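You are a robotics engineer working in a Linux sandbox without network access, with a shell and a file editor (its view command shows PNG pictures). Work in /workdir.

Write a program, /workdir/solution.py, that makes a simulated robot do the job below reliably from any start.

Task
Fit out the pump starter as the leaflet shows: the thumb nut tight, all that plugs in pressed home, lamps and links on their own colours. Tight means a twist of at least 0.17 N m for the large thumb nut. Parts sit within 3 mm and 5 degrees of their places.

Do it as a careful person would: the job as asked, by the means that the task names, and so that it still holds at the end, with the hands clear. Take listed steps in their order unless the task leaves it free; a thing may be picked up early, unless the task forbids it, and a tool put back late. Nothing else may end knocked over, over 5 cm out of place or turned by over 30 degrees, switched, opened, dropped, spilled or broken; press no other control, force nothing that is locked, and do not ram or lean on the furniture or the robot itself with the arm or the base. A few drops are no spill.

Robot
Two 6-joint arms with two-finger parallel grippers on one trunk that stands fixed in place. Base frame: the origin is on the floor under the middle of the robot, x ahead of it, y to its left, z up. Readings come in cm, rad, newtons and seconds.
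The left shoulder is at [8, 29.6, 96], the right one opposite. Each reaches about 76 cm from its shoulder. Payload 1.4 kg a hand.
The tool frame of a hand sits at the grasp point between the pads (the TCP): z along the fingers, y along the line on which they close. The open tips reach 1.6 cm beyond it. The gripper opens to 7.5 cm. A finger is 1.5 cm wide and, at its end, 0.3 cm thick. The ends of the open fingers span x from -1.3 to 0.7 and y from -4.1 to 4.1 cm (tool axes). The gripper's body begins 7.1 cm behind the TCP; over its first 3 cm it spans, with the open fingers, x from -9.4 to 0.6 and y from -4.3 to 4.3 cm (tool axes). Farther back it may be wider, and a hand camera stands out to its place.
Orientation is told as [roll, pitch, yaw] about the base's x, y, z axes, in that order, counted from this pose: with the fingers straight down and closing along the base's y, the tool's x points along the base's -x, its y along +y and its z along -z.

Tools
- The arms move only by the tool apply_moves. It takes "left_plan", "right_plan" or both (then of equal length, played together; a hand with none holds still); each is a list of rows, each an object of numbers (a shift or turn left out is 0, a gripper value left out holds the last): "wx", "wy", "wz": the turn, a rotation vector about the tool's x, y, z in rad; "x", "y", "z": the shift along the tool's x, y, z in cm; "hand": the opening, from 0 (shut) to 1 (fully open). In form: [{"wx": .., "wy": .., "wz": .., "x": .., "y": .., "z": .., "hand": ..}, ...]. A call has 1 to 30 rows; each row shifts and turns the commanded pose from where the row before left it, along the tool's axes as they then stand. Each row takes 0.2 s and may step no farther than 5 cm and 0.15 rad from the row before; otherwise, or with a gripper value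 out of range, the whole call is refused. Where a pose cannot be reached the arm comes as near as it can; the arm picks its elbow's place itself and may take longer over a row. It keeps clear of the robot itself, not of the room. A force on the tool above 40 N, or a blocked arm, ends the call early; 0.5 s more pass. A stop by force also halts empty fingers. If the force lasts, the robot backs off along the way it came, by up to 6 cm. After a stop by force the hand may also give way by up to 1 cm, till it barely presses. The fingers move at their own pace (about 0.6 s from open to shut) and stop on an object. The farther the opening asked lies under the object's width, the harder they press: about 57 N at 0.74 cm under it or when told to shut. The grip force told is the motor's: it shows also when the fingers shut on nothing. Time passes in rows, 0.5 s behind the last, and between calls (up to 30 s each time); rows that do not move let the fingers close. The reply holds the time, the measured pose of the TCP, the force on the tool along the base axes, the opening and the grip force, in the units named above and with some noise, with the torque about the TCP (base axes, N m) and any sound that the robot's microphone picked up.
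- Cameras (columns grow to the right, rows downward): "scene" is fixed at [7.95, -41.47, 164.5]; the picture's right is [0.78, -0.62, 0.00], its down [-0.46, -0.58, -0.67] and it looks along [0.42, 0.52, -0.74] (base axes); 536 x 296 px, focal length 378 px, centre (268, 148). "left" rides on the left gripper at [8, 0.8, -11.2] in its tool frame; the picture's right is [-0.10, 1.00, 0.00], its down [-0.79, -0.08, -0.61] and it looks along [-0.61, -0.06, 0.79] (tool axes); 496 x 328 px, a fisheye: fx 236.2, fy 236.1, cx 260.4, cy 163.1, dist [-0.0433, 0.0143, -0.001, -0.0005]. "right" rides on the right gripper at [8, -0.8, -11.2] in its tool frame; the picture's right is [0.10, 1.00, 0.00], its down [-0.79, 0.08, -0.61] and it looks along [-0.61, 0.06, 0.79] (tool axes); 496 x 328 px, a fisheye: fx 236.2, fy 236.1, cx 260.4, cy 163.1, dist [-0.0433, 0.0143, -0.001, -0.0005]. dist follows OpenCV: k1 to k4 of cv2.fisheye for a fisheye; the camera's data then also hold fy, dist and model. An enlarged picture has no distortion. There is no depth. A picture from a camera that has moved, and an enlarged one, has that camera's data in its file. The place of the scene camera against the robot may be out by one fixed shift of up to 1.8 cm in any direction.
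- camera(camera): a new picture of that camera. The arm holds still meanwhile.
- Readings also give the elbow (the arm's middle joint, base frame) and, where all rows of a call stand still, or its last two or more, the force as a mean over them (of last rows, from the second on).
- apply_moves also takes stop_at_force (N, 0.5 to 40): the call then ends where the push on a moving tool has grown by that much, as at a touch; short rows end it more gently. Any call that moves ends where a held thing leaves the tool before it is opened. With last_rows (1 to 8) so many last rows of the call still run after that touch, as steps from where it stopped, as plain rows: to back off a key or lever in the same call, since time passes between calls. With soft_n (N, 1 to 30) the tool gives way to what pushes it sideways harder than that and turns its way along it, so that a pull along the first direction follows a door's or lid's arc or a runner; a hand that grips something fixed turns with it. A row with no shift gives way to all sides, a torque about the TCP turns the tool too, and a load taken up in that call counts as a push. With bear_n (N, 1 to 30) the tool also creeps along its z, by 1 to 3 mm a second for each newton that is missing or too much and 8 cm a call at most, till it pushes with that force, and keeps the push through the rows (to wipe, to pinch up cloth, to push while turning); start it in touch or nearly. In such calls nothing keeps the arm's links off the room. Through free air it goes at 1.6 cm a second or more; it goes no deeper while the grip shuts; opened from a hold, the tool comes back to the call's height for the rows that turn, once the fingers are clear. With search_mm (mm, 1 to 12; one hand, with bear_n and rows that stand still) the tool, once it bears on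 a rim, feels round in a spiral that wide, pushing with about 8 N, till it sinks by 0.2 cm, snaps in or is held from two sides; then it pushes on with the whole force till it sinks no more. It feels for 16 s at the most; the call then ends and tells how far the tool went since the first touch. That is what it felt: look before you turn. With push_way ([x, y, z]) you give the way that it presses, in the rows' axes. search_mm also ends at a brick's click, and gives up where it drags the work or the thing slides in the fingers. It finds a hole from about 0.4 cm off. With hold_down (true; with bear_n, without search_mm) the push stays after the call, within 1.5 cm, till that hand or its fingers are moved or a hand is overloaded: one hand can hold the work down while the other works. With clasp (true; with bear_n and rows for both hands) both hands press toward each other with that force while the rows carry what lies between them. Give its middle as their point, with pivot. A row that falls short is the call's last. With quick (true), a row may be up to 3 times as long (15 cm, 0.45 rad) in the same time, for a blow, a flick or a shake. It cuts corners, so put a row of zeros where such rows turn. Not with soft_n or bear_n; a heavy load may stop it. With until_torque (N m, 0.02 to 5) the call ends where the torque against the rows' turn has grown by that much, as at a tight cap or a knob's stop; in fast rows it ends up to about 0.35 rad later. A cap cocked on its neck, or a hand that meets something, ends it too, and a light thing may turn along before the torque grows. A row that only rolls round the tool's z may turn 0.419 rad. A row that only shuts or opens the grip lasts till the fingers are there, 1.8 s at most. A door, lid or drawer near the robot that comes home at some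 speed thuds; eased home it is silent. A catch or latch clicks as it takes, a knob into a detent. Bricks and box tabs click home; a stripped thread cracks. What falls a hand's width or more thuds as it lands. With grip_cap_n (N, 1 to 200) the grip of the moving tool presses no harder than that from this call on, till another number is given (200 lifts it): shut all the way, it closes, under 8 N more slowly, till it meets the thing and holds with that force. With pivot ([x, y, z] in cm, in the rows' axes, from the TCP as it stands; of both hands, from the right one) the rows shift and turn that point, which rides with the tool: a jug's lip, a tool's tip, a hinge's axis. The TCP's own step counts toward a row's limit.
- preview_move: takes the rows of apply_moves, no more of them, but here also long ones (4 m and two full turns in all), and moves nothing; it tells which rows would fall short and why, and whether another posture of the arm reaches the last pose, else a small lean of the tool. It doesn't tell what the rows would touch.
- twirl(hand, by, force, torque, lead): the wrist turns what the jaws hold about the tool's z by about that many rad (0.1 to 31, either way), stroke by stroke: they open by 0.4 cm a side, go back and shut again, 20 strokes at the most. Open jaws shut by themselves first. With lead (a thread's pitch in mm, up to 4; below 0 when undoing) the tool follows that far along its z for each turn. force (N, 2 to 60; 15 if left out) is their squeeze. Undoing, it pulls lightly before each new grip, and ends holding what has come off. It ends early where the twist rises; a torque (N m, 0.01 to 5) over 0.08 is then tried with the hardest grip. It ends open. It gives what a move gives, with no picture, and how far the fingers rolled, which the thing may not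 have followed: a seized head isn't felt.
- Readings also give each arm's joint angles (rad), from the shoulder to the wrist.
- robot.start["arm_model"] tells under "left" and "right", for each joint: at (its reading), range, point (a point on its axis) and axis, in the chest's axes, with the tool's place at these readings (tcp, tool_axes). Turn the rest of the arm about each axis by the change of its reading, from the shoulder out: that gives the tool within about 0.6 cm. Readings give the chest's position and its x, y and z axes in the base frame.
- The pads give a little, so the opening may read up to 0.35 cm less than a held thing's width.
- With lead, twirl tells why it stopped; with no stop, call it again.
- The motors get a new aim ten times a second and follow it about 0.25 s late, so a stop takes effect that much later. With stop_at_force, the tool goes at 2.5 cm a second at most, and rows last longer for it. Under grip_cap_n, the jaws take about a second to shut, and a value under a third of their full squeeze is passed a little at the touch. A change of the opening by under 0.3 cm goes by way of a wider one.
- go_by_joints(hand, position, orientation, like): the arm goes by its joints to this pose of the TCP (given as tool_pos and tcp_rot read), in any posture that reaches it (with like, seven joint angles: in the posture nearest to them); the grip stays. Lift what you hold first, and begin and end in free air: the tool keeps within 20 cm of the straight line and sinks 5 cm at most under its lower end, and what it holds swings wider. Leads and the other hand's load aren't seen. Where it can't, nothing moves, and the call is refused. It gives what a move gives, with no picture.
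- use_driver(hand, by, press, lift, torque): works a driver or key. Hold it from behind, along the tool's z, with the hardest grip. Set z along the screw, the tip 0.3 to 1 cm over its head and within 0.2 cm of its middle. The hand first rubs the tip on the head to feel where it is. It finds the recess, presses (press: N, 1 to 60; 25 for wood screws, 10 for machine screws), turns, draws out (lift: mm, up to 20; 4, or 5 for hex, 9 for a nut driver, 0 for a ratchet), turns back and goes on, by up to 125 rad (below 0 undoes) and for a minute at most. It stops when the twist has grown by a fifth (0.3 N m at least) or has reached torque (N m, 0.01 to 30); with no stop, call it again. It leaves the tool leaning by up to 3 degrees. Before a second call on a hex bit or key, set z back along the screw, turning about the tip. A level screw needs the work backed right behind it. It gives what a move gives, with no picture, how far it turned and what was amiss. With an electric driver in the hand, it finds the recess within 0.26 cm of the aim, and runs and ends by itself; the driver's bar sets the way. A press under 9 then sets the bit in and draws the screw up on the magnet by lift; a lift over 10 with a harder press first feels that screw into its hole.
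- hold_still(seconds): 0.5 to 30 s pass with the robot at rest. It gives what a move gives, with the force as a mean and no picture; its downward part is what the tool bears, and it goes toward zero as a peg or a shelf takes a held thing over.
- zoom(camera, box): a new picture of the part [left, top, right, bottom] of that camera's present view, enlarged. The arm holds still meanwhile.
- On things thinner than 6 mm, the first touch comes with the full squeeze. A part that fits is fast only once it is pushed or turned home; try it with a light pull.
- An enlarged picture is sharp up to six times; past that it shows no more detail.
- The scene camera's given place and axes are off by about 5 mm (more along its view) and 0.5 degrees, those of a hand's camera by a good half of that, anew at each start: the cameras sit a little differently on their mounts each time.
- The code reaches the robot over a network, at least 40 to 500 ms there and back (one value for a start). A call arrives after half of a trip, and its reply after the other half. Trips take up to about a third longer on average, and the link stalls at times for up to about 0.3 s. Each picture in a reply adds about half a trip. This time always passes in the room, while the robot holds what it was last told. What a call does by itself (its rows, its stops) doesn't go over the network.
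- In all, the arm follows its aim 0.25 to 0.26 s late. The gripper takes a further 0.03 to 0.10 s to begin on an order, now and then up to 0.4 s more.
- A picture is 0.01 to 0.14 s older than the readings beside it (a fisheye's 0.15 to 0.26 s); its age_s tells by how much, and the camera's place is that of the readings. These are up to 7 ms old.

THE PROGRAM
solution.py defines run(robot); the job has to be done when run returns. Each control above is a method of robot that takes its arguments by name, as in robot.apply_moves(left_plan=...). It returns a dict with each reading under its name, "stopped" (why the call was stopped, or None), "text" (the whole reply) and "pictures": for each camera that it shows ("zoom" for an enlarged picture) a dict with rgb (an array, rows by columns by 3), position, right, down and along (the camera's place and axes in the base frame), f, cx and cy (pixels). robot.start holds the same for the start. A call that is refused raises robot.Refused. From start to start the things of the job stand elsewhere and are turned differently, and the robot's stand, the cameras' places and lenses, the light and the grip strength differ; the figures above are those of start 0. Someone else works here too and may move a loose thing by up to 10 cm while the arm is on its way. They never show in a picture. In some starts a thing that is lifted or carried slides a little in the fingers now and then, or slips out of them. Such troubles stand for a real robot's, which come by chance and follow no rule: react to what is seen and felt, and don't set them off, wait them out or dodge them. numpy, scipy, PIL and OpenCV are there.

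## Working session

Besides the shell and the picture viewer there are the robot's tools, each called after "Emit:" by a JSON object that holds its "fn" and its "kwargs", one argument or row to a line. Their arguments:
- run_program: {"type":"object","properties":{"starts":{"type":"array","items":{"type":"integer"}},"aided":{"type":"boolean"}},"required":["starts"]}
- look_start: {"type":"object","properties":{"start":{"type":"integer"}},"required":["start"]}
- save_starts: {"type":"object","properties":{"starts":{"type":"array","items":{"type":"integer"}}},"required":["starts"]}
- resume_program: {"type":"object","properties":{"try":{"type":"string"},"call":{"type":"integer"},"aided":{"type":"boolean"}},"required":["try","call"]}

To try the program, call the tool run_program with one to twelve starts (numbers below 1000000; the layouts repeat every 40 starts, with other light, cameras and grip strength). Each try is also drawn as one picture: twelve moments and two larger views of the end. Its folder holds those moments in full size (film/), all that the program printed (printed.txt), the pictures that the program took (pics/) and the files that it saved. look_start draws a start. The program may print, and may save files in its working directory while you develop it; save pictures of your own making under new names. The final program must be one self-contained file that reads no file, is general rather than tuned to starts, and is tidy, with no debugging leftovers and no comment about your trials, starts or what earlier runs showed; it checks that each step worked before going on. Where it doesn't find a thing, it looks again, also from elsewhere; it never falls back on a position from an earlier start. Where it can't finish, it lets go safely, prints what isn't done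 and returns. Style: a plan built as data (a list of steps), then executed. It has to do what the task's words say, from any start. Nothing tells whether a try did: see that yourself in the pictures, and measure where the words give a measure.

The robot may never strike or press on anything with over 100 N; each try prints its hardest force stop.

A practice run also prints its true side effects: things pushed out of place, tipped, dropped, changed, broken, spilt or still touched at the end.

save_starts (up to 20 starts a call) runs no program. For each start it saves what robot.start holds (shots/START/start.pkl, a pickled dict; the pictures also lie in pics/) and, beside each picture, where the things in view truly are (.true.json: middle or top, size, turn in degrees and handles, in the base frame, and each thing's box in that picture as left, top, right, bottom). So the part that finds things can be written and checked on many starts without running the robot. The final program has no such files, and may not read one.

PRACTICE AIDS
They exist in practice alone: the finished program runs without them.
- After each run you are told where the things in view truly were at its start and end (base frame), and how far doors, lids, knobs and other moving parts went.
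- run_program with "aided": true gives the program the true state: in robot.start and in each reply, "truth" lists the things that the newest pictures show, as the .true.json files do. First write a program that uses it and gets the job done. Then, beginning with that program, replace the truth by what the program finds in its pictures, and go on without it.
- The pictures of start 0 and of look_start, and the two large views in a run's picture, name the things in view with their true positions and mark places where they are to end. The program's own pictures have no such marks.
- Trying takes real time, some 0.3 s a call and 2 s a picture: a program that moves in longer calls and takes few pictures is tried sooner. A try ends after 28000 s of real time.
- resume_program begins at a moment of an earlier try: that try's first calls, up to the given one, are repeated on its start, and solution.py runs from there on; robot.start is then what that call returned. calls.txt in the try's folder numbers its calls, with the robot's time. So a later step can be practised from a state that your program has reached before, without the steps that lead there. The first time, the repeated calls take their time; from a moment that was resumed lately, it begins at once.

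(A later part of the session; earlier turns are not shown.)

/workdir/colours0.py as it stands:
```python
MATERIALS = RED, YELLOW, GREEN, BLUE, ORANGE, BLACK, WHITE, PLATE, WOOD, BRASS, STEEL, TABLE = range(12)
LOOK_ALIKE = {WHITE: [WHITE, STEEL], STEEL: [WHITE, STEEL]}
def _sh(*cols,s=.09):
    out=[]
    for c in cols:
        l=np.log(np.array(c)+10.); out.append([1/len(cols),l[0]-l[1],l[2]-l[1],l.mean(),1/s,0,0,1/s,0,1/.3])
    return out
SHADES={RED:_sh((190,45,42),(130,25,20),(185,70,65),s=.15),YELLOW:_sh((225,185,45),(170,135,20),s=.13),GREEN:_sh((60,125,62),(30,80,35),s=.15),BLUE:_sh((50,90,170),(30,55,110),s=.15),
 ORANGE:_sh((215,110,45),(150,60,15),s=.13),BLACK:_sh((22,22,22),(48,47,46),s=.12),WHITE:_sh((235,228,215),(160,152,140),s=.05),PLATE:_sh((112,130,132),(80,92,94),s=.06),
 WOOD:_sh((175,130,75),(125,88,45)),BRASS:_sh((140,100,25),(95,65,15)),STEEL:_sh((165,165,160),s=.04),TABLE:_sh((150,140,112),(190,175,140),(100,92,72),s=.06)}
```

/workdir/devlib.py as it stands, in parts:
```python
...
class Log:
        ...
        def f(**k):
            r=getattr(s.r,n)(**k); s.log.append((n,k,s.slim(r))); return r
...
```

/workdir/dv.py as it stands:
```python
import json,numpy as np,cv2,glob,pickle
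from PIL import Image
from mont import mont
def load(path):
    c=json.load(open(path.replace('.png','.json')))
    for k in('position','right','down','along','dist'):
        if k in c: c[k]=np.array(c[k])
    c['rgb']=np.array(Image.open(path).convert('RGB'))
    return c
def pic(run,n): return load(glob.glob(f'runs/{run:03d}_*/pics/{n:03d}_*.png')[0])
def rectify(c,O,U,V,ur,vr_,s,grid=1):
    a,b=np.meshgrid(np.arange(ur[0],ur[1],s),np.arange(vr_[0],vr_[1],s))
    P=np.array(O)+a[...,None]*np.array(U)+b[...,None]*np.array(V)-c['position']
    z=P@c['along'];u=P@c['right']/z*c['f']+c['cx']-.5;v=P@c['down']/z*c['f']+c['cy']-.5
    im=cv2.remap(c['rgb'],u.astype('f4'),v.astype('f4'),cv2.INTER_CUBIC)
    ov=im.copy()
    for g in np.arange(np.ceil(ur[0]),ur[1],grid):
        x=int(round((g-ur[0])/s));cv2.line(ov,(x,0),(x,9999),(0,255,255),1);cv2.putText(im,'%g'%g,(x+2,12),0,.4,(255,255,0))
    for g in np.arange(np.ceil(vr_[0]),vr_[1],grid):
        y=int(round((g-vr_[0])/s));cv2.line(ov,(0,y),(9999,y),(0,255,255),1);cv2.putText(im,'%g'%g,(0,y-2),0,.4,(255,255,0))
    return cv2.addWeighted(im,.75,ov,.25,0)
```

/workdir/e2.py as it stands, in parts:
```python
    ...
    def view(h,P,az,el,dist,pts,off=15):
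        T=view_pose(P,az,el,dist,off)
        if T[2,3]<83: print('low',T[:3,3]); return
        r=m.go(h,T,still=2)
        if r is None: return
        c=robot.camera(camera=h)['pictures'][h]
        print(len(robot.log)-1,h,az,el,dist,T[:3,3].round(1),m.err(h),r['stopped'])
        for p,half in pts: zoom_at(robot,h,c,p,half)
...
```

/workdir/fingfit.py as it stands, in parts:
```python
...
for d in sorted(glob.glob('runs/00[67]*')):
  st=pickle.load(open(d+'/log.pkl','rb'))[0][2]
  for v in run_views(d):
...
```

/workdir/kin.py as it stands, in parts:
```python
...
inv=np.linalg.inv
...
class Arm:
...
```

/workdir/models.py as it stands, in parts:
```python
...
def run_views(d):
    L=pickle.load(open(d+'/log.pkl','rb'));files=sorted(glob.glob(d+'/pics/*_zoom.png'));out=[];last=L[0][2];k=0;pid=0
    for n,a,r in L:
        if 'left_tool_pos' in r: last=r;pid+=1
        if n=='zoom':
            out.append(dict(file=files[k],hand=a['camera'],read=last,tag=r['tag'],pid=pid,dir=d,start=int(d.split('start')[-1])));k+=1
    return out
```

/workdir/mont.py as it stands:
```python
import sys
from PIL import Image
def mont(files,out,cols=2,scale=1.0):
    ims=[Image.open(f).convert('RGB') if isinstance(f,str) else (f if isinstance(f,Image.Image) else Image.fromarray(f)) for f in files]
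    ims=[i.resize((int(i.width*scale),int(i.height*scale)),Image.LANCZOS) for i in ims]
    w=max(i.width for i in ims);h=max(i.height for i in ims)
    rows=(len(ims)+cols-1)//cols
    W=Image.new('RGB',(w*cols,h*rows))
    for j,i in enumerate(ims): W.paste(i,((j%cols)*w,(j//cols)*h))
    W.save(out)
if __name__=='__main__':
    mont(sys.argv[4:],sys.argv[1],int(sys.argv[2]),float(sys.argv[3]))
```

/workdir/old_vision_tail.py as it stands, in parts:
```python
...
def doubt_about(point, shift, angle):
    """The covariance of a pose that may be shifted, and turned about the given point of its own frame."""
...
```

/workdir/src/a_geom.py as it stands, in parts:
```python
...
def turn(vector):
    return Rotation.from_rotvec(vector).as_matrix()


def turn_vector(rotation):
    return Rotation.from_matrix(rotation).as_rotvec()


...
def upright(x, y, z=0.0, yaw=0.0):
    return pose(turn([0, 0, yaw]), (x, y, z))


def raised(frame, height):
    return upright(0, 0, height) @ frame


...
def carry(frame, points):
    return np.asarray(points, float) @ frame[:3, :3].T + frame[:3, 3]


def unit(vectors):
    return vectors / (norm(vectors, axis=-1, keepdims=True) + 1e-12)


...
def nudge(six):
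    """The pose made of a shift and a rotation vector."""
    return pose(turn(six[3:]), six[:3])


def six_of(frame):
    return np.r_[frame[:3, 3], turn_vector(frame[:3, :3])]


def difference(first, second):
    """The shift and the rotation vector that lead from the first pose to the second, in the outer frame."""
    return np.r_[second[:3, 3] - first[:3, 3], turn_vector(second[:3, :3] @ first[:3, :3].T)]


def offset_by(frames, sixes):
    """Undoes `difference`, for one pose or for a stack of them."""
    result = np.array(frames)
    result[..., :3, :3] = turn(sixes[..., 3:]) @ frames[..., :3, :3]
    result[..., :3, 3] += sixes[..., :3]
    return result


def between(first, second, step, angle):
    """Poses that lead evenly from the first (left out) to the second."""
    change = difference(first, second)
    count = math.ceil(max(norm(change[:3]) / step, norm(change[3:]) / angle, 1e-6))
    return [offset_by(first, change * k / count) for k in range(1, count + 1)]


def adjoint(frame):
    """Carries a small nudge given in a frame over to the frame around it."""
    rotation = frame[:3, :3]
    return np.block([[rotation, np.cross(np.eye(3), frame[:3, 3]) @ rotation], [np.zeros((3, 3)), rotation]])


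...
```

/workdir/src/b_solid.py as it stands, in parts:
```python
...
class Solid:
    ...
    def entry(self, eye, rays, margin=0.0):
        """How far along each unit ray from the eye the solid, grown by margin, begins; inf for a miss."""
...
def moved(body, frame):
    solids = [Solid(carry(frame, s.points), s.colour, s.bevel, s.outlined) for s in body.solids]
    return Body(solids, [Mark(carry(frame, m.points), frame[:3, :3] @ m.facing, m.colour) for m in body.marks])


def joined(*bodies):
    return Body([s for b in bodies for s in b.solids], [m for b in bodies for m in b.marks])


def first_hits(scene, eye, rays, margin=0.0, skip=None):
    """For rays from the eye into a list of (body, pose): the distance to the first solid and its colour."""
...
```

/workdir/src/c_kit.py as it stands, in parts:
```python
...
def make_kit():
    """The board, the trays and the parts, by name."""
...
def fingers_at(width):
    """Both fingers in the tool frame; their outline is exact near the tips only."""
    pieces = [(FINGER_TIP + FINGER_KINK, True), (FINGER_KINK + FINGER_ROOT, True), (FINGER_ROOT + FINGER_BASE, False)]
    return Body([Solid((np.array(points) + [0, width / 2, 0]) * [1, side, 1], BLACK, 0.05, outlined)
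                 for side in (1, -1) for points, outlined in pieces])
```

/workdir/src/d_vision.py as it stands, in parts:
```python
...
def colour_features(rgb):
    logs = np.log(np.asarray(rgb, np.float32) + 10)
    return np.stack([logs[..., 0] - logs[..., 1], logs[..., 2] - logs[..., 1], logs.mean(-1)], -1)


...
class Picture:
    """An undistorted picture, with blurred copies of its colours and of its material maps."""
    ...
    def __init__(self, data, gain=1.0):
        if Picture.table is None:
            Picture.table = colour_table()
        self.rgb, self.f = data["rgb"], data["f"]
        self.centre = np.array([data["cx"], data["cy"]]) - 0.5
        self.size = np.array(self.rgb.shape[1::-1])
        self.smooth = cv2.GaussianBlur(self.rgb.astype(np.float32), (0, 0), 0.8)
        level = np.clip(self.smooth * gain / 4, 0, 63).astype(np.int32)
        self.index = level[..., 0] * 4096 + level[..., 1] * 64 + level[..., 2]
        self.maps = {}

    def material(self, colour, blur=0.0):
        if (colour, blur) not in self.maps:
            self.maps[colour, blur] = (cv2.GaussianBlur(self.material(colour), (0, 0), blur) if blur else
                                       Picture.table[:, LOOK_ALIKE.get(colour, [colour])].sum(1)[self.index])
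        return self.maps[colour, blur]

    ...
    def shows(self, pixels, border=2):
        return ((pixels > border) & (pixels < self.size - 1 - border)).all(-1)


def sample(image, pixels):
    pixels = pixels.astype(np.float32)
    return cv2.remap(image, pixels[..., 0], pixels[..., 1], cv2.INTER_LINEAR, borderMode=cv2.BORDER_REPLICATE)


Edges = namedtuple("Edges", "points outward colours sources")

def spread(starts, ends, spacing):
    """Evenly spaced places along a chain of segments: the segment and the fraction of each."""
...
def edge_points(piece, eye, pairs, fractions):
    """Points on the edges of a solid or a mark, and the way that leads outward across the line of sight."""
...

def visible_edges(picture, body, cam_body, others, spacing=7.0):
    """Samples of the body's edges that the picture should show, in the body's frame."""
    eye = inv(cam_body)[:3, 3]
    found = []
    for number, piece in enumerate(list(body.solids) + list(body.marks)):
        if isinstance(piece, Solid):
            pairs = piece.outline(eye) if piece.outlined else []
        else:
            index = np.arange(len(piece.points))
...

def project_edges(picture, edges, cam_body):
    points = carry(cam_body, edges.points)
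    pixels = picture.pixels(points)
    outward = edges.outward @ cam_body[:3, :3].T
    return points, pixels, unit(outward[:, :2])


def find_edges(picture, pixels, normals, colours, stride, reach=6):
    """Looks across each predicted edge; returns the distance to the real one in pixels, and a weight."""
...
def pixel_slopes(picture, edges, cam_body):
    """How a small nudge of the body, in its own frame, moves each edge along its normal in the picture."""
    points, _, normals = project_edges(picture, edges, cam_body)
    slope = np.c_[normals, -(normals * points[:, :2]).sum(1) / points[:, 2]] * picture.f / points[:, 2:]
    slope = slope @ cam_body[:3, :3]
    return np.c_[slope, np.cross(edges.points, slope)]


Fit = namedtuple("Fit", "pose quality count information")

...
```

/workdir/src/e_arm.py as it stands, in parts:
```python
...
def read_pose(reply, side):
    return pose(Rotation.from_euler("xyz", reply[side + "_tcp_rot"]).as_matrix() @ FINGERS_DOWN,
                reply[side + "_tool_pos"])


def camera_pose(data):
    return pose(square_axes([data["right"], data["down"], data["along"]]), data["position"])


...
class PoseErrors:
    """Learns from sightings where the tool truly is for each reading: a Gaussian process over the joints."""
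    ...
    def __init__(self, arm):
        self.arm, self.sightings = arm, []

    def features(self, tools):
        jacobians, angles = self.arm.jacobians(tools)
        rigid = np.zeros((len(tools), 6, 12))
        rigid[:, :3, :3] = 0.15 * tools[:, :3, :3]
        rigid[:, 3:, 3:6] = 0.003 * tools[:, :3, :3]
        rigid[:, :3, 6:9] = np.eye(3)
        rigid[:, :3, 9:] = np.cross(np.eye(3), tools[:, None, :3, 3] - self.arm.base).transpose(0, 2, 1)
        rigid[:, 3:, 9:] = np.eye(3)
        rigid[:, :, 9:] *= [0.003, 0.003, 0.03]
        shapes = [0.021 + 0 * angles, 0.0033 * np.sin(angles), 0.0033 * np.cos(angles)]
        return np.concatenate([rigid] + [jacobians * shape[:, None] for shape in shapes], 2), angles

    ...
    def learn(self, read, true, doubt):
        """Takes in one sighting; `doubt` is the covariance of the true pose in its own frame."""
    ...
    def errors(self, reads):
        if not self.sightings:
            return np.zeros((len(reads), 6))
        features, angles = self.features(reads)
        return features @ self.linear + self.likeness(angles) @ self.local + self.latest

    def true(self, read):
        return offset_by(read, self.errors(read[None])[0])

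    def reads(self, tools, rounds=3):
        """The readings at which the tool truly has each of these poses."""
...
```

```bash
cd /workdir; python3 - <<'E'
s=open('src/d_vision.py').read()
i=s.index('def visible_edges');j=s.index('def project_edges')
new='''def body_edges(body, eye, spacing, around=(), in_view=None):
    """Samples of the body's edges that show from the eye, `spacing` rad apart, all in the body's frame."""
    found = [np.zeros((0, 8))]
    for piece in list(body.solids) + list(body.marks):
        solid, middle = isinstance(piece, Solid), piece.points.mean(0)
        if solid:
            pairs = piece.outline(eye) if piece.outlined else []
        else:
            index = np.arange(len(piece.points))
            pairs = np.stack([index, np.roll(index, -1)], 1) if unit(eye - middle) @ piece.facing > 0.15 else []
        if len(pairs):
            index, fractions = spread(*piece.points[pairs.T], spacing * norm(middle - eye))
            labels = [-1 if piece.colour is None else piece.colour, id(piece) if solid else 0]
            found.append(np.c_[np.hstack(edge_points(piece, eye, pairs[index], fractions)),
                               np.tile(labels, (len(index), 1))])
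    rows = np.concatenate(found)
    if in_view is not None:
        rows = rows[in_view(rows[:, :3])]
    points, outward, colours, owners = rows[:, :3], rows[:, 3:6], rows[:, 6].astype(int), rows[:, 7].astype(np.int64)
    own = [(body, np.eye(4))]
    distance, rays = norm(points - eye, axis=1), unit(points - eye)
    keep = first_hits(own, eye, rays, -0.03, owners)[0] > distance - 0.12
    keep &= first_hits(around, eye, rays, 0.06)[0] > distance - 0.6
    behind = first_hits(own + list(around), eye, unit(points + 0.08 * outward - eye), 0.0, owners)[1]
    keep &= (behind != colours) | (colours < 0) | (owners == 0)
    return Edges(points[keep], outward[keep], colours[keep])


def visible_edges(picture, body, cam_body, others, spacing=7.0):
    def in_view(points):
        seen = carry(cam_body, points)
        return picture.shows(picture.pixels(seen), 4) & (seen[:, 2] > 2)

    body_cam = inv(cam_body)
    around = [(other, body_cam @ frame) for other, frame in others]
    return body_edges(body, body_cam[:3, 3], spacing / picture.f, around, in_view)


'''
s=s[:i]+new+s[j:]
s=s.replace('"points outward colours sources"','"points outward colours"')
i=s.index('Fit = namedtuple')
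s=s[:i]+'''def colour_along(picture, pixels, colours, blur=0.0):
    """The probability of each sample's own material; the last axis of pixels but one runs over the samples."""
    result = np.ones(pixels.shape[:-1], np.float32)
    for colour in np.unique(colours[colours >= 0]):
        result[:, colours == colour] = sample(picture.material(colour, blur), pixels[:, colours == colour])
    return result


Fit = namedtuple("Fit", "pose quality count doubt")
COARSE, FINE = (8, 4, 2, 1, 1), (3, 1, 1)


def fit_pose(pictures, body, guess, doubt, others=(), strides=COARSE):
    """Refines the body's pose in the camera frame; `doubt` is the guess's covariance in the body's frame."""
    current, prior = guess, inv(doubt)
    for stride in strides:
        found = []
        for picture in pictures:
            edges = visible_edges(picture, body, current, others)
            if len(edges.points):
                _, pixels, normals = project_edges(picture, edges, current)
                found.append((pixel_slopes(picture, edges, current),
                              *find_edges(picture, pixels, normals, edges.colours, stride),
                              colour_along(picture, (pixels - 3 * normals)[None], edges.colours)[0]))
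        if not found:
            return Fit(guess, 0.0, 0, doubt)
        slopes, misses, weights, tints = map(np.concatenate, zip(*found))
        step, strayed = np.zeros(6), six_of(inv(guess) @ current)
        for scale in np.array([3, 2, 1.4, 1, 0.8, 0.8]) * stride:
            trust = weights / (1 + ((misses - slopes @ step) / scale) ** 2) ** 2 / (1.5 * stride) ** 2
            information = slopes.T @ (slopes * trust[:, None]) + prior
            step = np.linalg.solve(information, slopes.T @ (trust * misses) - prior @ strayed)
        current = current @ nudge(step)
    agree = (np.abs(misses - slopes @ step) < 1.8) & (weights > 0.1) & (tints > 0.1)
    return Fit(current, agree.mean(), int(agree.sum()), inv(information))


def covered(picture, scene, margin):
    """A map of the pixels that the bodies, given in the camera frame, take up."""
    grid = np.stack(np.meshgrid(*(np.arange(1.5, size, 4) for size in picture.size)), -1)
    rays = unit(np.dstack([(grid - picture.centre) / picture.f, np.ones(grid.shape[:2])]))
    hit = np.isfinite(first_hits(scene, np.zeros(3), rays.reshape(-1, 3), margin)[0])
    return cv2.resize(hit.reshape(grid.shape[:2]).astype(np.float32), tuple(picture.size.tolist()))


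def radius_of(body):
    return max(norm(solid.points[:, :2], axis=1).max() for solid in body.solids)


def search_plane(picture, camera, body, rests, level, hidden, count=4):
    """The poses on a level plane at which the body's coloured outline best matches the picture."""
    cam_room, foot = inv(camera), np.r_[camera[:2, 3], level]
    radius = radius_of(body)
    step, inset = 0.35 + radius / 25, 0.3 + radius / 35
    colours = {solid.colour for solid in body.solids if solid.colour >= 0}
    tinted = cv2.dilate(sum(picture.material(colour) for colour in colours) * (1 - hidden), np.ones((7, 7)))
    floor = np.maximum(picture.material(TABLE, 1.0), hidden)
    height = max(solid.points[:, 2].max() for solid in body.solids)
    found = []
    for near, far in ((1, 14), (14, 25), (25, 40), (40, 60), (60, 85)):
        ranges, turns = np.concatenate([[(r, a) for a in np.arange(-math.pi, math.pi, step / r)]
                                        for r in np.arange(near, far, step)]).T
        ways = np.exp(1j * turns)

        def pixels_of(points):
            flat = (points[:, 0] + ranges[:, None] + 1j * points[:, 1]) * ways[:, None]
            places = np.stack([flat.real, flat.imag, 0 * flat.real + points[:, 2]], -1)
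            return picture.pixels(carry(cam_room, places + foot))

        middles = pixels_of(np.array([[0, 0, min(height / 2, radius)]]))
        keep = picture.shows(middles)[:, 0]
        keep[keep] = sample(tinted, middles[keep][None])[0] > 0.4 if keep.any() else []
        ranges, turns, ways = ranges[keep], turns[keep], ways[keep]
        eye = np.array([-(near + far) / 2, 0, camera[2, 3] - level])
        blur = round(0.4 * step * picture.f / norm(eye), 1)
        for rest in rests if keep.any() else ():
            edges = body_edges(body, carry(inv(rest), eye), (0.25 + radius / 8) / norm(eye))
            chosen = np.flatnonzero(edges.colours >= 0)
            points, outward, shades = (field[chosen[::len(chosen) // 70 + 1]] for field in edges)
            points, outward = carry(rest, points), outward @ rest[:3, :3].T
            inner, outer = pixels_of(points - inset * outward), pixels_of(points + inset * outward)
            shown = picture.shows(inner) * (1 - sample(hidden, inner))
            contrast = colour_along(picture, inner, shades, blur)
            contrast -= colour_along(picture, outer, shades, blur) * (1 - sample(hidden, outer))
            lowest = np.argsort(points[:, 2] + 0.3 * points[:, 0])[:len(points) // 4 + 1]
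            apron = sample(floor, pixels_of(points[lowest] + (inset + 0.6) * outward[lowest]))
            scores = (contrast * shown).mean(1) + 0.3 * apron.mean(1)
            for k in np.argsort(-scores)[:25]:
                place = ranges[k] * ways[k]
                found.append((scores[k], upright(foot[0] + place.real, foot[1] + place.imag, level, turns[k]) @ rest))
    best = []
    for score, frame in sorted(found, key=lambda item: -item[0]):
        changes = [difference(frame, other) for _, other in best]
        if len(best) < count and all(norm(c[:3]) > 1.5 or len(rests) > 1 and norm(c[3:]) > 0.5 for c in changes):
            best.append((score, frame))
    return best


'''
open('src/d_vision.py','w').write(s)
E
cat > src/f_hand.py <<'E'
# ---------------------------------------------------------------- one hand: moves and pictures

FULL_OPENING = 7.5
ROW_KEYS = ("x", "y", "z", "wx", "wy", "wz")


def row_of(six):
    return dict(zip(ROW_KEYS, map(float, six)))


class Hand:
    """Moves one tool by true poses, and takes pictures with its camera."""

    def __init__(self, robot, side):
        self.robot, self.side = robot, side
        self.arm = Arm(robot.start, side)
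        self.errors = PoseErrors(self.arm)
        self.lens = robot.start["pictures"][side]
        self.note(robot.start)
        self.mount = self.told_mount = inv(self.read) @ camera_pose(self.lens)
        self.gain = np.ones(3)
        self.parked = False

    def note(self, reply):
        self.reply = reply
        self.read, self.width = read_pose(reply, self.side), reply[self.side + "_width"]

    @property
    def pose(self):
        return self.errors.true(self.read)

    @property
    def camera(self):
        return self.pose @ self.mount

    @property
    def force(self):
        return np.array(self.reply.get(self.side + "_mean force", self.reply[self.side + "_force"]))

    def reading_for(self, target):
        return self.errors.reads(target[None])[0]

    def play(self, rows, **options):
        """Plays rows, 30 to a call; returns why it was stopped, if it was."""
        self.parked = False
        for first in range(0, len(rows), 30):
            self.note(self.robot.apply_moves(**{self.side + "_plan": rows[first:first + 30]}, **options))
            if self.reply["stopped"]:
                return self.reply["stopped"]
        return None

    def rows_through(self, reads):
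        return [row_of(six_of(inv(first) @ second)) for first, second in zip([self.read, *reads], reads)]

    def move(self, target, step=2.5, angle=0.12, **options):
        return self.play(self.rows_through(between(self.read, self.reading_for(target), step, angle)), **options)

    def settle(self, target, sideways=0.05, height=0.12, angle=0.6 * DEG, tries=12):
        """Creeps up on the target against the joints' friction; tells whether it got within the bounds."""
        goal = self.reading_for(target)
        for _ in range(tries):
            error = difference(self.read, goal)
            if norm(error[:2]) < sideways and abs(error[2]) < height and norm(error[3:]) < angle:
                return True
            share = 0.5 + 0.4 * min(1.0, norm(error[:3]))
            self.play(self.rows_through(between(self.read, offset_by(self.read, share * error), 1.0, 0.1)))
        return False

    def open_to(self, width):
        self.play([{"hand": float(np.clip(width / FULL_OPENING, 0, 1))}])

    def look(self, point, half):
        """An enlarged picture about a point of the camera frame, `half` pixels of the lens to each side."""
        lens, sideways = self.lens, max(norm(point[:2]), 1e-6)
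        angle = math.atan2(sideways, point[2])
        bent = angle * (1 + sum(k * angle ** (2 * n + 2) for n, k in enumerate(lens["dist"])))
        middle = np.array([lens["cx"], lens["cy"]]) + lens["f"] * bent * np.asarray(point[:2]) / sideways
        middle = np.clip(middle, half, np.array(lens["rgb"].shape[1::-1]) - half)
        box = [int(value) for value in np.r_[middle - half, middle + half]]
        data = self.robot.zoom(camera=self.side, box=box)["pictures"]["zoom"]
        self.read = camera_pose(data) @ inv(self.told_mount)
        return Picture(data, self.gain)

    def look_at(self, place, half):
        return self.look(carry(inv(self.camera), place), half)

    def gripper_view(self):
        """The gripper's bodies with their poses in the camera frame."""
        return [(fingers_at(self.width), inv(self.mount)), (PALM, inv(self.mount))]

    def find_mount(self):
        """Measures from the fingertips how the camera really sits on the gripper."""
        doubt = doubt_about(self.mount, 0.3, 0.3 * DEG)
        for width, half in ((FULL_OPENING, 85), (3.0, 48)):
            self.open_to(width)
            picture = self.look(carry(inv(self.mount), (0, 0, 0.3)), half)
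            fit = fit_pose([picture], fingers_at(self.width), inv(self.mount), doubt, strides=(8, 6, 4, 2, 1, 1))
            LOG("mount", self.side, round(fit.quality, 2), fit.count, six_of(inv(self.told_mount) @ inv(fit.pose)))  # DEV
            if fit.quality > 0.45:
                self.mount, doubt = inv(fit.pose), 4 * fit.doubt + doubt_about(np.eye(4), 0.02, 0.03 * DEG)
        self.open_to(FULL_OPENING)


E
cat > src/g_bench.py <<'E'
# ---------------------------------------------------------------- what is where

CELL = 0.2
GRID_ORIGIN = np.array([5.0, -60.0])
GRID_SHAPE = (500, 600)
GOOD_FIT = 0.5
LOOKOUTS = [("left", 34, 20, 0), ("right", 34, -10, 0), ("left", 38, 26, 15), ("right", 40, -16, -5),
            ("left", 40, 12, -12), ("right", 38, -4, 15), ("left", 30, 16, 0), ("right", 30, -14, -15)]


def cells_of(points):
    cells = ((points[..., :2] - GRID_ORIGIN) / CELL + 0.5).astype(np.int32)
    return np.clip(cells[..., 0], 0, GRID_SHAPE[0] - 1), np.clip(cells[..., 1], 0, GRID_SHAPE[1] - 1)


def disc(radius):
    size = 2 * round(radius / CELL) + 1
    return cv2.getStructuringElement(cv2.MORPH_ELLIPSE, (size, size))


def yaws(count):
    return [upright(0, 0, 0, 2 * math.pi * k / count) for k in range(count)]


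def levelled(frame, like):
    """The frame set down the way that `like` rests, keeping its own place and heading."""
    change = frame[:3, :3] @ like[:3, :3].T
    heading = math.atan2(change[1, 0] - change[0, 1], change[0, 0] + change[1, 1])
    return pose(turn([0, 0, heading]) @ like[:3, :3], np.r_[frame[:2, 3], like[2, 3]])


class Bench:
    """The things on the table as last seen, and the ways of seeing them."""

    def __init__(self, robot):
        self.things = make_kit()
        self.board = self.things["board"]
        self.hands = {side: Hand(robot, side) for side in ("left", "right")}
        self.table_votes = np.zeros(GRID_SHAPE, np.float32)

    @property
    def level(self):
        return self.board.local[2, 3]

    def riders(self, thing):
        return [other for other in self.things.values() if other.holder is thing]

    def assembly(self, thing):
        return joined(thing.body, *(moved(rider.body, rider.local) for rider in self.riders(thing)))

    def known(self, *without):
        return [thing for thing in self.things.values() if thing not in without and thing.pose is not None]

    def surroundings(self, hand, *without):
        """Whatever else the hand's camera may see, with poses in the camera frame."""
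        cam_room = inv(hand.camera)
        return [(thing.body, cam_room @ thing.pose) for thing in self.known(*without)] + hand.gripper_view()

    def fit(self, hand, pictures, thing, guess, shift, angle, strides=COARSE):
        """Fits a thing, with all that is on it, near a pose in the room; the doubts count along the room's axes."""
        doubt = doubt_about(pose(guess[:3, :3].T), shift, angle)
        return fit_pose(pictures, self.assembly(thing), inv(hand.camera) @ guess, doubt,
                        self.surroundings(hand, thing, *self.riders(thing)), strides)

    def accept(self, hand, thing, fit, like, anchored=False):
        """Places a thing that rests like the given pose, and learns from it where the hand truly is."""
        seen = levelled(hand.camera @ fit.pose, like)
        anchored = anchored and norm(difference(seen, like)[:2]) < 2.5
        doubt = 4 * fit.doubt
        if not anchored:
            doubt = doubt + doubt_about(pose(seen[:3, :3].T), [5, 5, 0.03], [0.1 * DEG, 0.1 * DEG, 1])
        lever = adjoint(hand.mount @ fit.pose)
        hand.errors.learn(hand.read, (like if anchored else seen) @ inv(hand.mount @ fit.pose), lever @ doubt @ lever.T)
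        if not anchored:
            thing.local = levelled(hand.camera @ fit.pose, like)

    def track(self, hand, pictures, thing, shift=0.6, angle=2 * DEG):
        """Measures a thing that stands about where it was; tells whether it is there."""
        if thing.local is None:
            return False
        for strides in (COARSE, (16, 12, 8) + COARSE):
            fit = self.fit(hand, pictures, thing, thing.local, [shift, shift, 0.6 * shift], [angle, angle, 2 * angle], strides)
            LOG("track", hand.side, thing.name, round(fit.quality, 2), fit.count, difference(thing.local, hand.camera @ fit.pose))  # DEV
            SHOW(pictures, self.assembly(thing), fit, self.surroundings(hand, thing, *self.riders(thing)), thing.name)  # DEV
            if fit.quality > GOOD_FIT and fit.count > 15:
                self.accept(hand, thing, fit, thing.local, thing is self.board)
                return True
            shift *= 2
        return False

    def search(self, hand, picture, thing):
        """Looks for a thing anywhere on the table in one picture; tells whether it was found."""
        body = self.assembly(thing)
        hidden = covered(picture, self.surroundings(hand, thing, *self.riders(thing)), 0.15)
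        rests = yaws(1 if getattr(thing, "is_round", False) else int(18 + 3.5 * radius_of(body)))
        unsure = not hand.errors.sightings
        levels = [self.level] if self.board.local is not None else hand.arm.base[2] - np.arange(12, 33, 5)
        guesses = sorted((guess for level in levels
                          for guess in search_plane(picture, hand.camera, body, rests, level, hidden)),
                         key=lambda guess: -guess[0])[:4]
        shift, angle = (2.5, 5 * DEG) if unsure else ([1, 1, 0.3], np.array([0.7, 0.7, 8]) * DEG)
        fits = [(self.fit(hand, [picture], thing, guess, shift, angle, (4, 3, 2, 2, 1, 1)), score, guess)
                for score, guess in guesses if score > 0.25]
        LOG("search", hand.side, thing.name, [(round(float(s), 2), round(float(f.quality), 2), f.count, g[:3, 3].round(1).tolist()) for f, s, g in fits])  # DEV
        fits = [entry for entry in fits if entry[0].quality > GOOD_FIT and entry[0].count > 8]
        if not fits:
            return False
        fit, _, guess = max(fits, key=lambda entry: entry[0].quality + entry[1])
        SHOW([picture], body, fit, self.surroundings(hand, thing, *self.riders(thing)), thing.name)  # DEV
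        if self.board.local is None:
            seen = hand.pose @ hand.mount @ fit.pose
            tilt = turn_vector(levelled(seen, guess)[:3, :3] @ seen[:3, :3].T)
            seen = offset_by(hand.pose, np.r_[0, 0, 0, tilt]) @ hand.mount @ fit.pose
            guess = raised(guess, seen[2, 3] - guess[2, 3])
            thing.local = levelled(seen, guess)
        if thing is self.board and unsure:
            lever = adjoint(hand.mount @ fit.pose)
            hand.errors.learn(hand.read, thing.local @ inv(hand.mount @ fit.pose), 4 * lever @ fit.doubt @ lever.T)
        else:
            self.accept(hand, thing, fit, guess)
        return True

    def balance(self, hand, picture):
        """Sets the hand's colour gains by the table, which fills most of the upper part of a lookout's picture."""
        rgb = picture.smooth[:picture.size[1] // 2:3, ::3].reshape(-1, 3)
        features = colour_features(rgb) * [1, 1, 0.25]
        middle = np.median(features, 0)
        for _ in range(4):
            near = norm(features - middle, axis=1) < 0.08
            middle = np.median(features[near], 0) if near.any() else middle
        hand.gain = TABLE_RGB / np.median(rgb[near] if near.any() else rgb, 0)
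        picture.set_gain(hand.gain)

    def map_table(self, hand, picture):
        grid = np.stack(np.meshgrid(*map(np.arange, GRID_SHAPE), indexing="ij"), -1) * CELL + GRID_ORIGIN
        pixels = picture.pixels(carry(inv(hand.camera), np.dstack([grid, np.full(GRID_SHAPE, self.level)])))
        self.table_votes = np.maximum(self.table_votes, sample(picture.material(TABLE, 2.0), pixels) * picture.shows(pixels))

    def table_area(self):
        """The cells inside the outline of all that was seen as table top."""
        bare = cv2.morphologyEx((self.table_votes > 0.5).astype(np.uint8), cv2.MORPH_OPEN, disc(1.0))
        outline = max(cv2.findContours(bare, cv2.RETR_EXTERNAL, cv2.CHAIN_APPROX_SIMPLE)[0], key=cv2.contourArea)
        return cv2.fillConvexPoly(np.zeros_like(bare), cv2.convexHull(outline), 1)

    def take_stock(self, hand, wanted):
        """From a lookout: measures the board again and finds whatever is wanted and in view."""
        picture = hand.look(np.array([0, -0.18, 1.0]), 120)
        if not hand.errors.sightings:
            self.balance(hand, picture)
        seen = hand.errors.sightings and self.track(hand, [picture], self.board)
        if not (seen or self.search(hand, picture, self.board) or hand.errors.sightings):
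            return
        self.map_table(hand, picture)
        for thing in wanted:
            if thing.local is None:
                self.search(hand, picture, thing)


E
python3 - <<'E'
s=open('/workdir/src/d_vision.py').read()
s=s.replace('''        self.smooth = cv2.GaussianBlur(self.rgb.astype(np.float32), (0, 0), 0.8)
        level =''','''        self.smooth = cv2.GaussianBlur(self.rgb.astype(np.float32), (0, 0), 0.8)
        self.set_gain(gain)

    def set_gain(self, gain):
        level =''')
open('/workdir/src/d_vision.py','w').write(s)
E
cat > V.py <<'E'
import glob as _g
def LOG(*a): print(*a)
def SHOW(*a): pass
for _f in sorted(_g.glob('/workdir/src/[a-y]_*.py'),key=lambda f:f.replace('a_mat','a_zmat')): exec(compile(open(_f).read(),_f,'exec'))
from dv import *
np.set_printoptions(suppress=True,precision=3,linewidth=160)
def overlay(pc,items,others=(),scale=1):
    im=cv2.resize(pc.rgb,None,fx=scale,fy=scale,interpolation=cv2.INTER_CUBIC)
    for body,T in items:
        e=visible_edges(pc,body,T,others,5.)
        if not len(e.points): continue
        _,px,n=project_edges(pc,e,T); d,w=find_edges(pc,px,n,e.colours,1)
        for p,dd,ww in zip(px,d,w):
            cv2.circle(im,tuple(np.round(((p+.5)*scale-.5)*8).astype(int)),6,(0,255,0) if abs(dd)<1.8 and ww>.12 else (255,0,255),-1,cv2.LINE_AA,3)
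    return im
def run_views(d):
    L=pickle.load(open(d+'/log.pkl','rb'));files=sorted(glob.glob(d+'/pics/*_zoom.png'));out=[];last=L[0][2];k=0;pid=0
    for n,a,r in L:
        if 'left_tool_pos' in r: last=r;pid+=1
        if n=='zoom':
            out.append(dict(file=files[k],hand=a['camera'],read=last,tag=r.get('tag'),pid=pid,dir=d,start=int(d.split('start')[-1])));k+=1
    return out
E
mkdir -p old; mv t?.py e?.py colours0.py old_vision_tail.py old/
cat > t_find.py <<'E'
from V import *
import time,sys
W,C=pickle.load(open('bundle.pkl','rb'))
class Fake:
    def zoom(s,camera,box): return {'pictures':{'zoom':s.data}}
for s in map(int,sys.argv[1:]):
    d=f'runs/006_start{s}';r=Fake();r.start=pickle.load(open(d+'/log.pkl','rb'))[0][2]
    for h in('left','right'): r.start['pictures'][h]['rgb']=np.zeros((328,496,3))
    b=Bench(r);want=[b.things[n] for n in('fuse block','lamp block','strap rest','start capacitor','run capacitor','thumb nut')];t=time.time()
    for v in run_views(d):
        if v['tag'][0]=='survey':
            r.data=load(v['file']);h=b.hands[v['hand']];b.take_stock(h,want)
    A=W['board']@inv(b.board.local);print('START',s,'t',round(time.time()-t,1),'board',six_of(b.board.local))
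    for n,k in zip(want,['fuseblock','lampblock','rest','start','run','nut']): print('   ',n.name,None if n.local is None else difference(W[s,k],A@n.local)[[0,1,5]])
E
OMP_NUM_THREADS=1 python3 t_find.py 1 10
```

```text
search left board [(0.93, 0.92, 182, [60.1, 7.9, 69.0]), (0.81, 0.92, 183, [56.1, 9.4, 74.0]), (0.49, 0.92, 183, [64.0, 5.5, 64.0]), (0.49, 0.92, 182, [53.1, 11.6, 79.0])]
search left fuse block [(0.79, 0.77, 101, [48.6, 31.4, 73.4]), (0.59, 0.37, 40, [48.6, 31.4, 73.4]), (0.54, 0.24, 27, [46.7, 30.3, 73.4]), (0.48, 0.24, 27, [45.7, 29.2, 73.4])]
search left lamp block [(0.43, 0.13, 11, [61.5, -15.0, 73.4]), (0.43, 0.15, 13, [61.2, -14.3, 73.4]), (0.42, 0.24, 13, [38.9, -6.5, 73.4]), (0.42, 0.51, 23, [40.0, -7.4, 73.4])]
search left strap rest [(1.08, 0.86, 42, [66.0, -17.6, 73.4]), (1.06, 0.82, 40, [66.0, -17.6, 73.4]), (0.73, 0.78, 38, [66.8, -15.7, 73.4]), (0.72, 0.86, 42, [66.8, -15.7, 73.4])]
search left start capacitor [(0.81, 0.89, 24, [61.8, 26.6, 73.4]), (0.53, 0.38, 10, [67.2, 27.5, 73.4]), (0.51, 0.81, 22, [59.9, 26.9, 73.4]), (0.46, 0.46, 12, [65.1, 27.4, 73.4])]
search left run capacitor [(0.82, 0.9, 19, [70.7, 24.8, 73.4]), (0.69, 0.71, 15, [69.1, 24.6, 73.4]), (0.6, 0.59, 13, [72.4, 25.0, 73.4]), (0.58, 0.55, 11, [67.4, 24.4, 73.4])]
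search left thumb nut [(1.25, 1.0, 14, [57.4, -16.8, 73.4]), (0.51, 1.0, 14, [56.4, -15.6, 73.4]), (0.43, 0.62, 8, [84.6, 20.8, 73.4]), (0.39, 0.6, 6, [54.6, 26.2, 73.4])]
search right board [(0.98, 0.97, 189, [62.8, 9.1, 73.4]), (0.53, 0.97, 189, [61.1, 8.5, 73.4]), (0.52, 0.97, 189, [62.4, 7.6, 73.4]), (0.46, 0.24, 46, [58.3, 8.8, 73.4])]
START 1 t 39.5 board [60.012  6.77  73.403  0.     0.    -0.096]
    fuse block [0.082 0.246 0.003]
    lamp block [-2.366  1.354  1.572]
    strap rest [-0.496  0.409  0.004]
    start capacitor [0.276 0.158 0.299]
    run capacitor [0.347 0.168 0.131]
    thumb nut [-0.504  0.378 -0.809]
search left board [(0.9, 0.93, 175, [61.2, 7.3, 79.0]), (0.64, 0.91, 172, [66.3, 5.7, 74.0]), (0.46, 0.93, 175, [60.8, 9.2, 79.0]), (0.46, 0.93, 175, [56.6, 9.9, 84.0])]
search left fuse block [(0.78, 0.67, 86, [51.7, 30.2, 74.6]), (0.58, 0.23, 26, [49.8, 29.1, 74.6]), (0.54, 0.24, 29, [44.5, 32.8, 74.6]), (0.54, 0.34, 37, [51.7, 30.2, 74.6])]
search left lamp block [(0.41, 0.23, 11, [46.6, -9.5, 74.6]), (0.4, 0.2, 18, [64.8, -11.1, 74.6]), (0.39, 0.14, 11, [64.2, -14.1, 74.6]), (0.39, 0.14, 11, [64.9, -15.4, 74.6])]
search left strap rest [(1.15, 0.89, 40, [69.5, -17.3, 74.6]), (1.1, 0.85, 40, [69.5, -17.3, 74.6]), (0.81, 0.87, 39, [69.9, -15.8, 74.6]), (0.81, 0.83, 39, [69.9, -15.8, 74.6])]
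search left start capacitor [(0.74, 0.91, 21, [65.5, 38.2, 74.6]), (0.57, 0.74, 17, [63.9, 37.6, 74.6]), (0.3, 0.21, 6, [53.2, 17.5, 74.6]), (0.3, 0.17, 5, [52.3, 10.0, 74.6])]
search left run capacitor [(0.6, 0.7, 14, [66.5, 32.0, 74.6]), (0.52, 0.5, 11, [64.8, 31.8, 74.6]), (0.51, 0.33, 7, [77.2, 5.0, 74.6]), (0.42, 0.47, 9, [80.8, 3.7, 74.6])]
search left thumb nut [(1.2, 1.0, 14, [60.4, -9.6, 74.6]), (0.71, 0.33, 5, [53.2, -9.9, 74.6]), (0.7, 0.43, 6, [44.9, -6.3, 74.6]), (0.44, 0.33, 5, [47.9, -7.3, 74.6])]
search right board [(0.99, 0.96, 190, [61.1, 8.8, 74.6]), (0.51, 0.96, 190, [61.4, 10.4, 74.6]), (0.45, 0.96, 190, [59.4, 8.2, 74.6]), (0.45, 0.33, 62, [60.9, 3.9, 74.6])]
search right lamp block [(1.02, 0.89, 105, [47.1, -13.6, 74.6]), (0.68, 0.46, 54, [47.1, -13.6, 74.6]), (0.52, 0.9, 106, [45.5, -14.1, 74.6]), (0.51, 0.26, 32, [43.2, -14.5, 74.6])]
START 10 t 46.9 board [61.955  8.225 74.56   0.     0.     0.026]
    fuse block [-0.329 -0.109  0.007]
    lamp block [-0.433  0.111 -0.011]
    strap rest [ 0.444 -0.432  0.005]
    start capacitor [-0.016  0.049  0.323]
    run capacitor [0.069 0.023 0.464]
    thumb nut [ 0.003 -0.071 -0.827]
```

```bash
cd /workdir; python3 - <<'E'
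s=open('src/d_vision.py').read()
i=s.index('def search_plane')
s=s[:i]+'''def polar_places(near, far, step):
    """Frames spread over a ring about the origin, each with its x pointing outward."""
    ranges = np.arange(near, far, step)
    turns = [np.arange(-math.pi, math.pi, step / r) for r in ranges]
    ranges, turns = np.repeat(ranges, [len(t) for t in turns]), np.concatenate(turns)
    frames = np.tile(np.eye(4), (len(turns), 1, 1))
    frames[:, :3, :3] = turn(turns[:, None] * UP)
    frames[:, :3, 3] = ranges[:, None] * frames[:, :3, 0]
    return frames


def search_plane(picture, camera, body, rests, level, hidden, count=4):
    """The poses on a level plane at which the body's coloured outline best matches the picture, with their scores."""
    def pixels_of(frames, points):
        seen = (inv(camera)[:3] @ frames).astype(np.float32).reshape(-1, 4) @ np.float32(np.c_[points, np.ones(len(points))].T)
        x, y, z = seen.reshape(len(frames), 3, -1).transpose(1, 0, 2)
        scale = picture.f / np.maximum(z, 0.1)
        return np.dstack([x * scale + float(picture.centre[0]), y * scale + float(picture.centre[1])])

    radius = radius_of(body)
    step, inset = 0.35 + radius / 20, 0.3 + radius / 35
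    clear = cv2.copyMakeBorder(1 - hidden[1:-1, 1:-1], 1, 1, 1, 1, cv2.BORDER_CONSTANT, value=0)
    tinted = sum(picture.material(colour) for colour in {s.colour for s in body.solids if s.colour >= 0})
    tinted = cv2.dilate(tinted * clear, np.ones((5, 5))) * clear
    floor = np.maximum(picture.material(TABLE, 1.0), hidden)
    middle = carry(rests[0], np.mean([solid.centre for solid in body.solids], 0))
    found = []
    for near, far in ((1, 14), (14, 25), (25, 40), (40, 60), (60, 80)):
        frames = upright(*camera[:2, 3], level) @ polar_places(near, far, step)
        frames = frames[tinted[tuple(np.clip(pixels_of(frames, [middle * UP])[:, 0], 0, picture.size - 1).astype(int).T[::-1])] > 0.4]
        eye = np.array([-(near + far) / 2, 0, camera[2, 3] - level])
        blur = round(0.4 * step * picture.f / norm(eye), 1)
        for rest in rests if len(frames) else ():
            edges = body_edges(body, carry(inv(rest), eye), (0.25 + radius / 6) / norm(eye))
            chosen = np.flatnonzero(edges.colours >= 0)
            points, outward, shades = (field[chosen[::len(chosen) // 60 + 1]] for field in edges)
            points, outward = carry(rest, points), outward @ rest[:3, :3].T
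            inner, outer = pixels_of(frames, points - inset * outward), pixels_of(frames, points + inset * outward)
            contrast = colour_along(picture, inner, shades, blur)
            contrast -= colour_along(picture, outer, shades, blur) * sample(clear, outer)
            lowest = np.argsort(points[:, 2] + 0.3 * points[:, 0])[:len(points) // 4 + 1]
            apron = sample(floor, pixels_of(frames, points[lowest] + (inset + 0.6) * outward[lowest]))
            scores = (contrast * sample(clear, inner)).mean(1) + 0.3 * apron.mean(1)
            found += [(scores[k], frames[k] @ rest) for k in np.argsort(-scores)[:25]]
    best = []
    for score, frame in sorted(found, key=lambda item: -item[0])[:300]:
        changes = (difference(frame, other) for _, other in best)
        if len(best) < count and all(norm(c[:3]) > 1.5 or len(rests) > 1 and norm(c[3:]) > 0.5 for c in changes):
            best.append((score, frame))
    return best


'''
s=s.replace("pixels = pixels.astype(np.float32)\n    return cv2.remap(image, pixels[..., 0], pixels[..., 1],","return cv2.remap(image, np.ascontiguousarray(pixels, np.float32), None,")
open('src/d_vision.py','w').write(s)
s=open('src/g_bench.py').read()
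s=s.replace("np.arange(12, 33, 5)","np.arange(13, 32, 6)").replace("if score > 0.25]","if score > 0.5]")
open('src/g_bench.py','w').write(s)
s=open('src/e_arm.py').read()
s=s.replace("tools[:, None, :3, 3] - self.arm.base)","tools[:, None, :3, 3] - self.pivot)").replace("[0.003, 0.003, 0.03]","[0.003, 0.003, 0.05]")
s=s.replace("        self.arm, self.sightings = arm, []\n","        self.arm, self.sightings = arm, []\n        self.pivot = arm.base * [1, 0, 1] + 30 * AHEAD\n")
open('src/e_arm.py','w').write(s)
E
OMP_NUM_THREADS=1 python3 t_find.py 1 2 3 7 > v/o1.txt & OMP_NUM_THREADS=1 python3 t_find.py 10 14 18 23 > v/o2.txt; wait; cat v/o1.txt v/o2.txt | sed -E 's/, \[[-0-9., ]+\]//g' | cut -c1-130 | grep -v "^search .* board"
```

```text
search left fuse block [(0.8, 0.77, 101), (0.6, 0.37, 40), (0.54, 0.23, 23)]
search left lamp block []
search left strap rest [(1.09, 0.86, 42), (1.09, 0.82, 40), (0.77, 0.86, 42), (0.74, 0.78, 38)]
search left start capacitor [(0.81, 0.89, 24)]
search left run capacitor [(0.84, 0.9, 19), (0.67, 0.71, 15), (0.62, 0.64, 14), (0.58, 0.4, 8)]
search left thumb nut [(1.18, 1.0, 14), (0.87, 0.67, 6), (0.68, 0.43, 6), (0.55, 1.0, 14)]
search right lamp block [(1.02, 0.93, 112), (0.65, 0.49, 60)]
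START 1 t 18.9 board [59.999  6.76  73.437  0.     0.    -0.095]
    fuse block [0.084 0.239 0.003]
    lamp block [ 0.091 -0.205  0.007]
    strap rest [-0.489  0.425  0.003]
    start capacitor [0.266 0.154 0.299]
    run capacitor [0.323 0.164 0.13 ]
    thumb nut [-0.444  0.34  -0.806]
search left fuse block [(0.71, 0.71, 93), (0.6, 0.4, 44), (0.52, 0.72, 94), (0.51, 0.23, 27)]
search left lamp block []
search left strap rest [(1.05, 0.76, 38), (1.03, 0.74, 37), (0.7, 0.46, 21), (0.69, 0.76, 37)]
search left start capacitor [(0.82, 0.81, 22), (0.51, 0.62, 16)]
search left run capacitor [(1.07, 0.92, 22), (0.73, 0.92, 22), (0.71, 0.92, 22), (0.64, 0.4, 10)]
search left thumb nut [(1.22, 0.93, 13), (0.89, 0.42, 5), (0.75, 0.4, 6)]
search right lamp block [(0.92, 0.91, 104), (0.68, 0.49, 53), (0.52, 0.92, 105), (0.51, 0.38, 41)]
START 2 t 17.7 board [61.015  9.339 73.519  0.     0.     0.014]
    fuse block [ 0.05   0.089 -0.004]
    lamp block [-0.109 -0.179 -0.003]
    strap rest [-0.266  0.093  0.005]
    start capacitor [0.161 0.233 0.18 ]
    run capacitor [0.244 0.204 0.512]
    thumb nut [-0.255  0.026 -0.394]
search left fuse block [(0.81, 0.73, 98), (0.52, 0.35, 40), (0.51, 0.25, 32)]
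search left lamp block [(0.66, 0.88, 44)]
search left strap rest [(1.05, 0.88, 45), (1.03, 0.88, 44), (0.77, 0.9, 45), (0.75, 0.59, 29)]
search left start capacitor [(0.79, 0.91, 21), (0.53, 0.57, 13)]
search left run capacitor [(1.09, 0.92, 23), (0.71, 0.92, 23), (0.65, 1.0, 25), (0.62, 0.45, 10)]
search left thumb nut [(1.15, 1.0, 14)]
START 3 t 16.5 board [60.909  7.828 74.18   0.     0.    -0.011]
    fuse block [-0.025 -0.074  0.002]
    lamp block [-0.256  0.231 -0.009]
    strap rest [ 0.006 -0.011 -0.017]
    start capacitor [ 0.341  0.043 -0.392]
    run capacitor [ 0.219  0.024 -0.337]
    thumb nut [-0.161  0.164 -1.432]
search left fuse block [(0.82, 0.63, 82), (0.53, 0.24, 27)]
search left lamp block []
search left strap rest [(1.13, 0.88, 42), (1.11, 0.91, 43), (0.78, 0.53, 25), (0.75, 0.88, 42)]
search left start capacitor [(0.68, 0.73, 16), (0.55, 0.42, 11)]
search left run capacitor [(1.06, 0.92, 24), (0.7, 0.96, 25), (0.61, 0.47, 9), (0.56, 0.6, 15)]
search left thumb nut [(1.15, 1.0, 14), (0.9, 0.5, 4), (0.72, 0.33, 5), (0.52, 0.33, 4)]
search right lamp block [(0.99, 0.88, 98), (0.67, 0.5, 54), (0.51, 0.87, 97)]
START 7 t 19.2 board [60.507  7.599 73.67   0.     0.    -0.014]
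    fuse block [ 0.002  0.002 -0.001]
    lamp block [-0.149 -0.089 -0.002]
    strap rest [-0.118 -0.062 -0.007]
    start capacitor [0.065 0.044 0.525]
    run capacitor [ 0.106 -0.02  -0.416]
    thumb nut [-0.13   0.018 -0.902]
search left fuse block [(0.77, 0.66, 86), (0.53, 0.23, 28), (0.51, 0.23, 26), (0.51, 0.34, 37)]
search left lamp block []
search left strap rest [(1.12, 0.89, 40), (1.06, 0.85, 40), (0.79, 0.87, 39), (0.77, 0.83, 39)]
search left start capacitor [(0.73, 0.87, 20), (0.56, 0.75, 18)]
search left run capacitor [(0.62, 0.7, 14), (0.52, 0.55, 12)]
search left thumb nut [(1.24, 1.0, 14), (0.74, 0.36, 4), (0.69, 0.4, 6), (0.59, 0.57, 8)]
search right lamp block [(1.04, 0.9, 106), (0.69, 0.46, 54), (0.52, 0.92, 110)]
START 10 t 18.0 board [61.947  8.241 74.492  0.     0.     0.026]
    fuse block [-0.318 -0.088  0.006]
    lamp block [-0.283 -0.002 -0.004]
    strap rest [ 0.423 -0.457  0.003]
    start capacitor [-0.024  0.042  0.319]
    run capacitor [0.123 0.039 0.467]
    thumb nut [-0.048 -0.062 -0.832]
search left fuse block [(0.69, 0.8, 104), (0.61, 0.25, 29), (0.56, 0.46, 50), (0.54, 0.43, 43)]
search left lamp block []
search left strap rest [(1.11, 0.89, 42), (1.08, 0.88, 42), (0.76, 0.89, 42), (0.75, 0.48, 23)]
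search left start capacitor [(0.66, 0.86, 19)]
search left run capacitor [(0.88, 0.83, 20), (0.62, 0.5, 10), (0.59, 0.84, 21), (0.58, 0.37, 7)]
search left thumb nut [(1.17, 0.93, 13), (0.78, 0.33, 3), (0.72, 0.4, 6), (0.66, 0.58, 7)]
search right lamp block [(0.91, 0.9, 99), (0.66, 0.47, 53), (0.51, 0.22, 28)]
START 14 t 16.8 board [60.679  7.549 74.183  0.     0.    -0.018]
    fuse block [-0.174  0.004  0.002]
    lamp block [-0.143 -0.058 -0.002]
    strap rest [-0.113  0.096 -3.132]
    start capacitor [0.207 0.085 0.12 ]
    run capacitor [ 0.299  0.024 -0.124]
    thumb nut [-0.161  0.111 -0.808]
search left fuse block [(0.78, 0.7, 90), (0.58, 0.24, 28), (0.56, 0.43, 46), (0.51, 0.71, 91)]
search left lamp block []
search left strap rest [(1.03, 0.78, 38), (1.02, 0.74, 37), (0.73, 0.78, 39), (0.72, 0.8, 39)]
search left start capacitor [(0.9, 0.84, 21), (0.59, 0.52, 13), (0.51, 0.59, 13)]
search left run capacitor [(0.68, 0.83, 20), (0.57, 0.46, 11), (0.55, 0.48, 12), (0.53, 0.2, 2)]
search left thumb nut [(1.19, 0.93, 13), (0.82, 0.71, 5)]
search right lamp block [(1.04, 0.91, 106), (0.68, 0.46, 53), (0.55, 0.91, 105)]
START 18 t 19.3 board [60.456  7.191 73.342  0.     0.    -0.046]
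    fuse block [ 0.101  0.141 -0.003]
    lamp block [-0.018 -0.174  0.004]
    strap rest [-0.059 -0.036 -3.131]
    start capacitor [0.091 0.173 0.597]
    run capacitor [0.166 0.121 0.173]
    thumb nut [-0.12  -0.059 -0.682]
search left fuse block [(0.77, 0.72, 89), (0.53, 0.29, 30), (0.52, 0.29, 38), (0.51, 0.24, 27)]
search left lamp block []
search left strap rest [(1.08, 0.87, 41), (1.06, 0.88, 42), (0.8, 0.9, 43), (0.71, 0.4, 19)]
search left start capacitor [(0.75, 0.83, 19), (0.52, 0.62, 15)]
search left run capacitor [(1.11, 0.88, 22), (0.76, 0.92, 23), (0.74, 0.48, 10), (0.67, 0.84, 21)]
search left thumb nut [(1.18, 1.0, 14), (0.75, 0.5, 6), (0.75, 0.4, 6)]
search right lamp block [(1.06, 0.94, 112), (0.71, 0.5, 59)]
START 23 t 17.5 board [61.742  8.545 73.43   0.     0.     0.02 ]
    fuse block [-0.02   0.014 -0.003]
    lamp block [-0.135 -0.135  0.001]
    strap rest [-0.081 -0.123 -3.139]
    start capacitor [-0.057 -0.044  0.235]
    run capacitor [-0.003 -0.011  0.432]
    thumb nut [-0.105 -0.121 -1.386]
```

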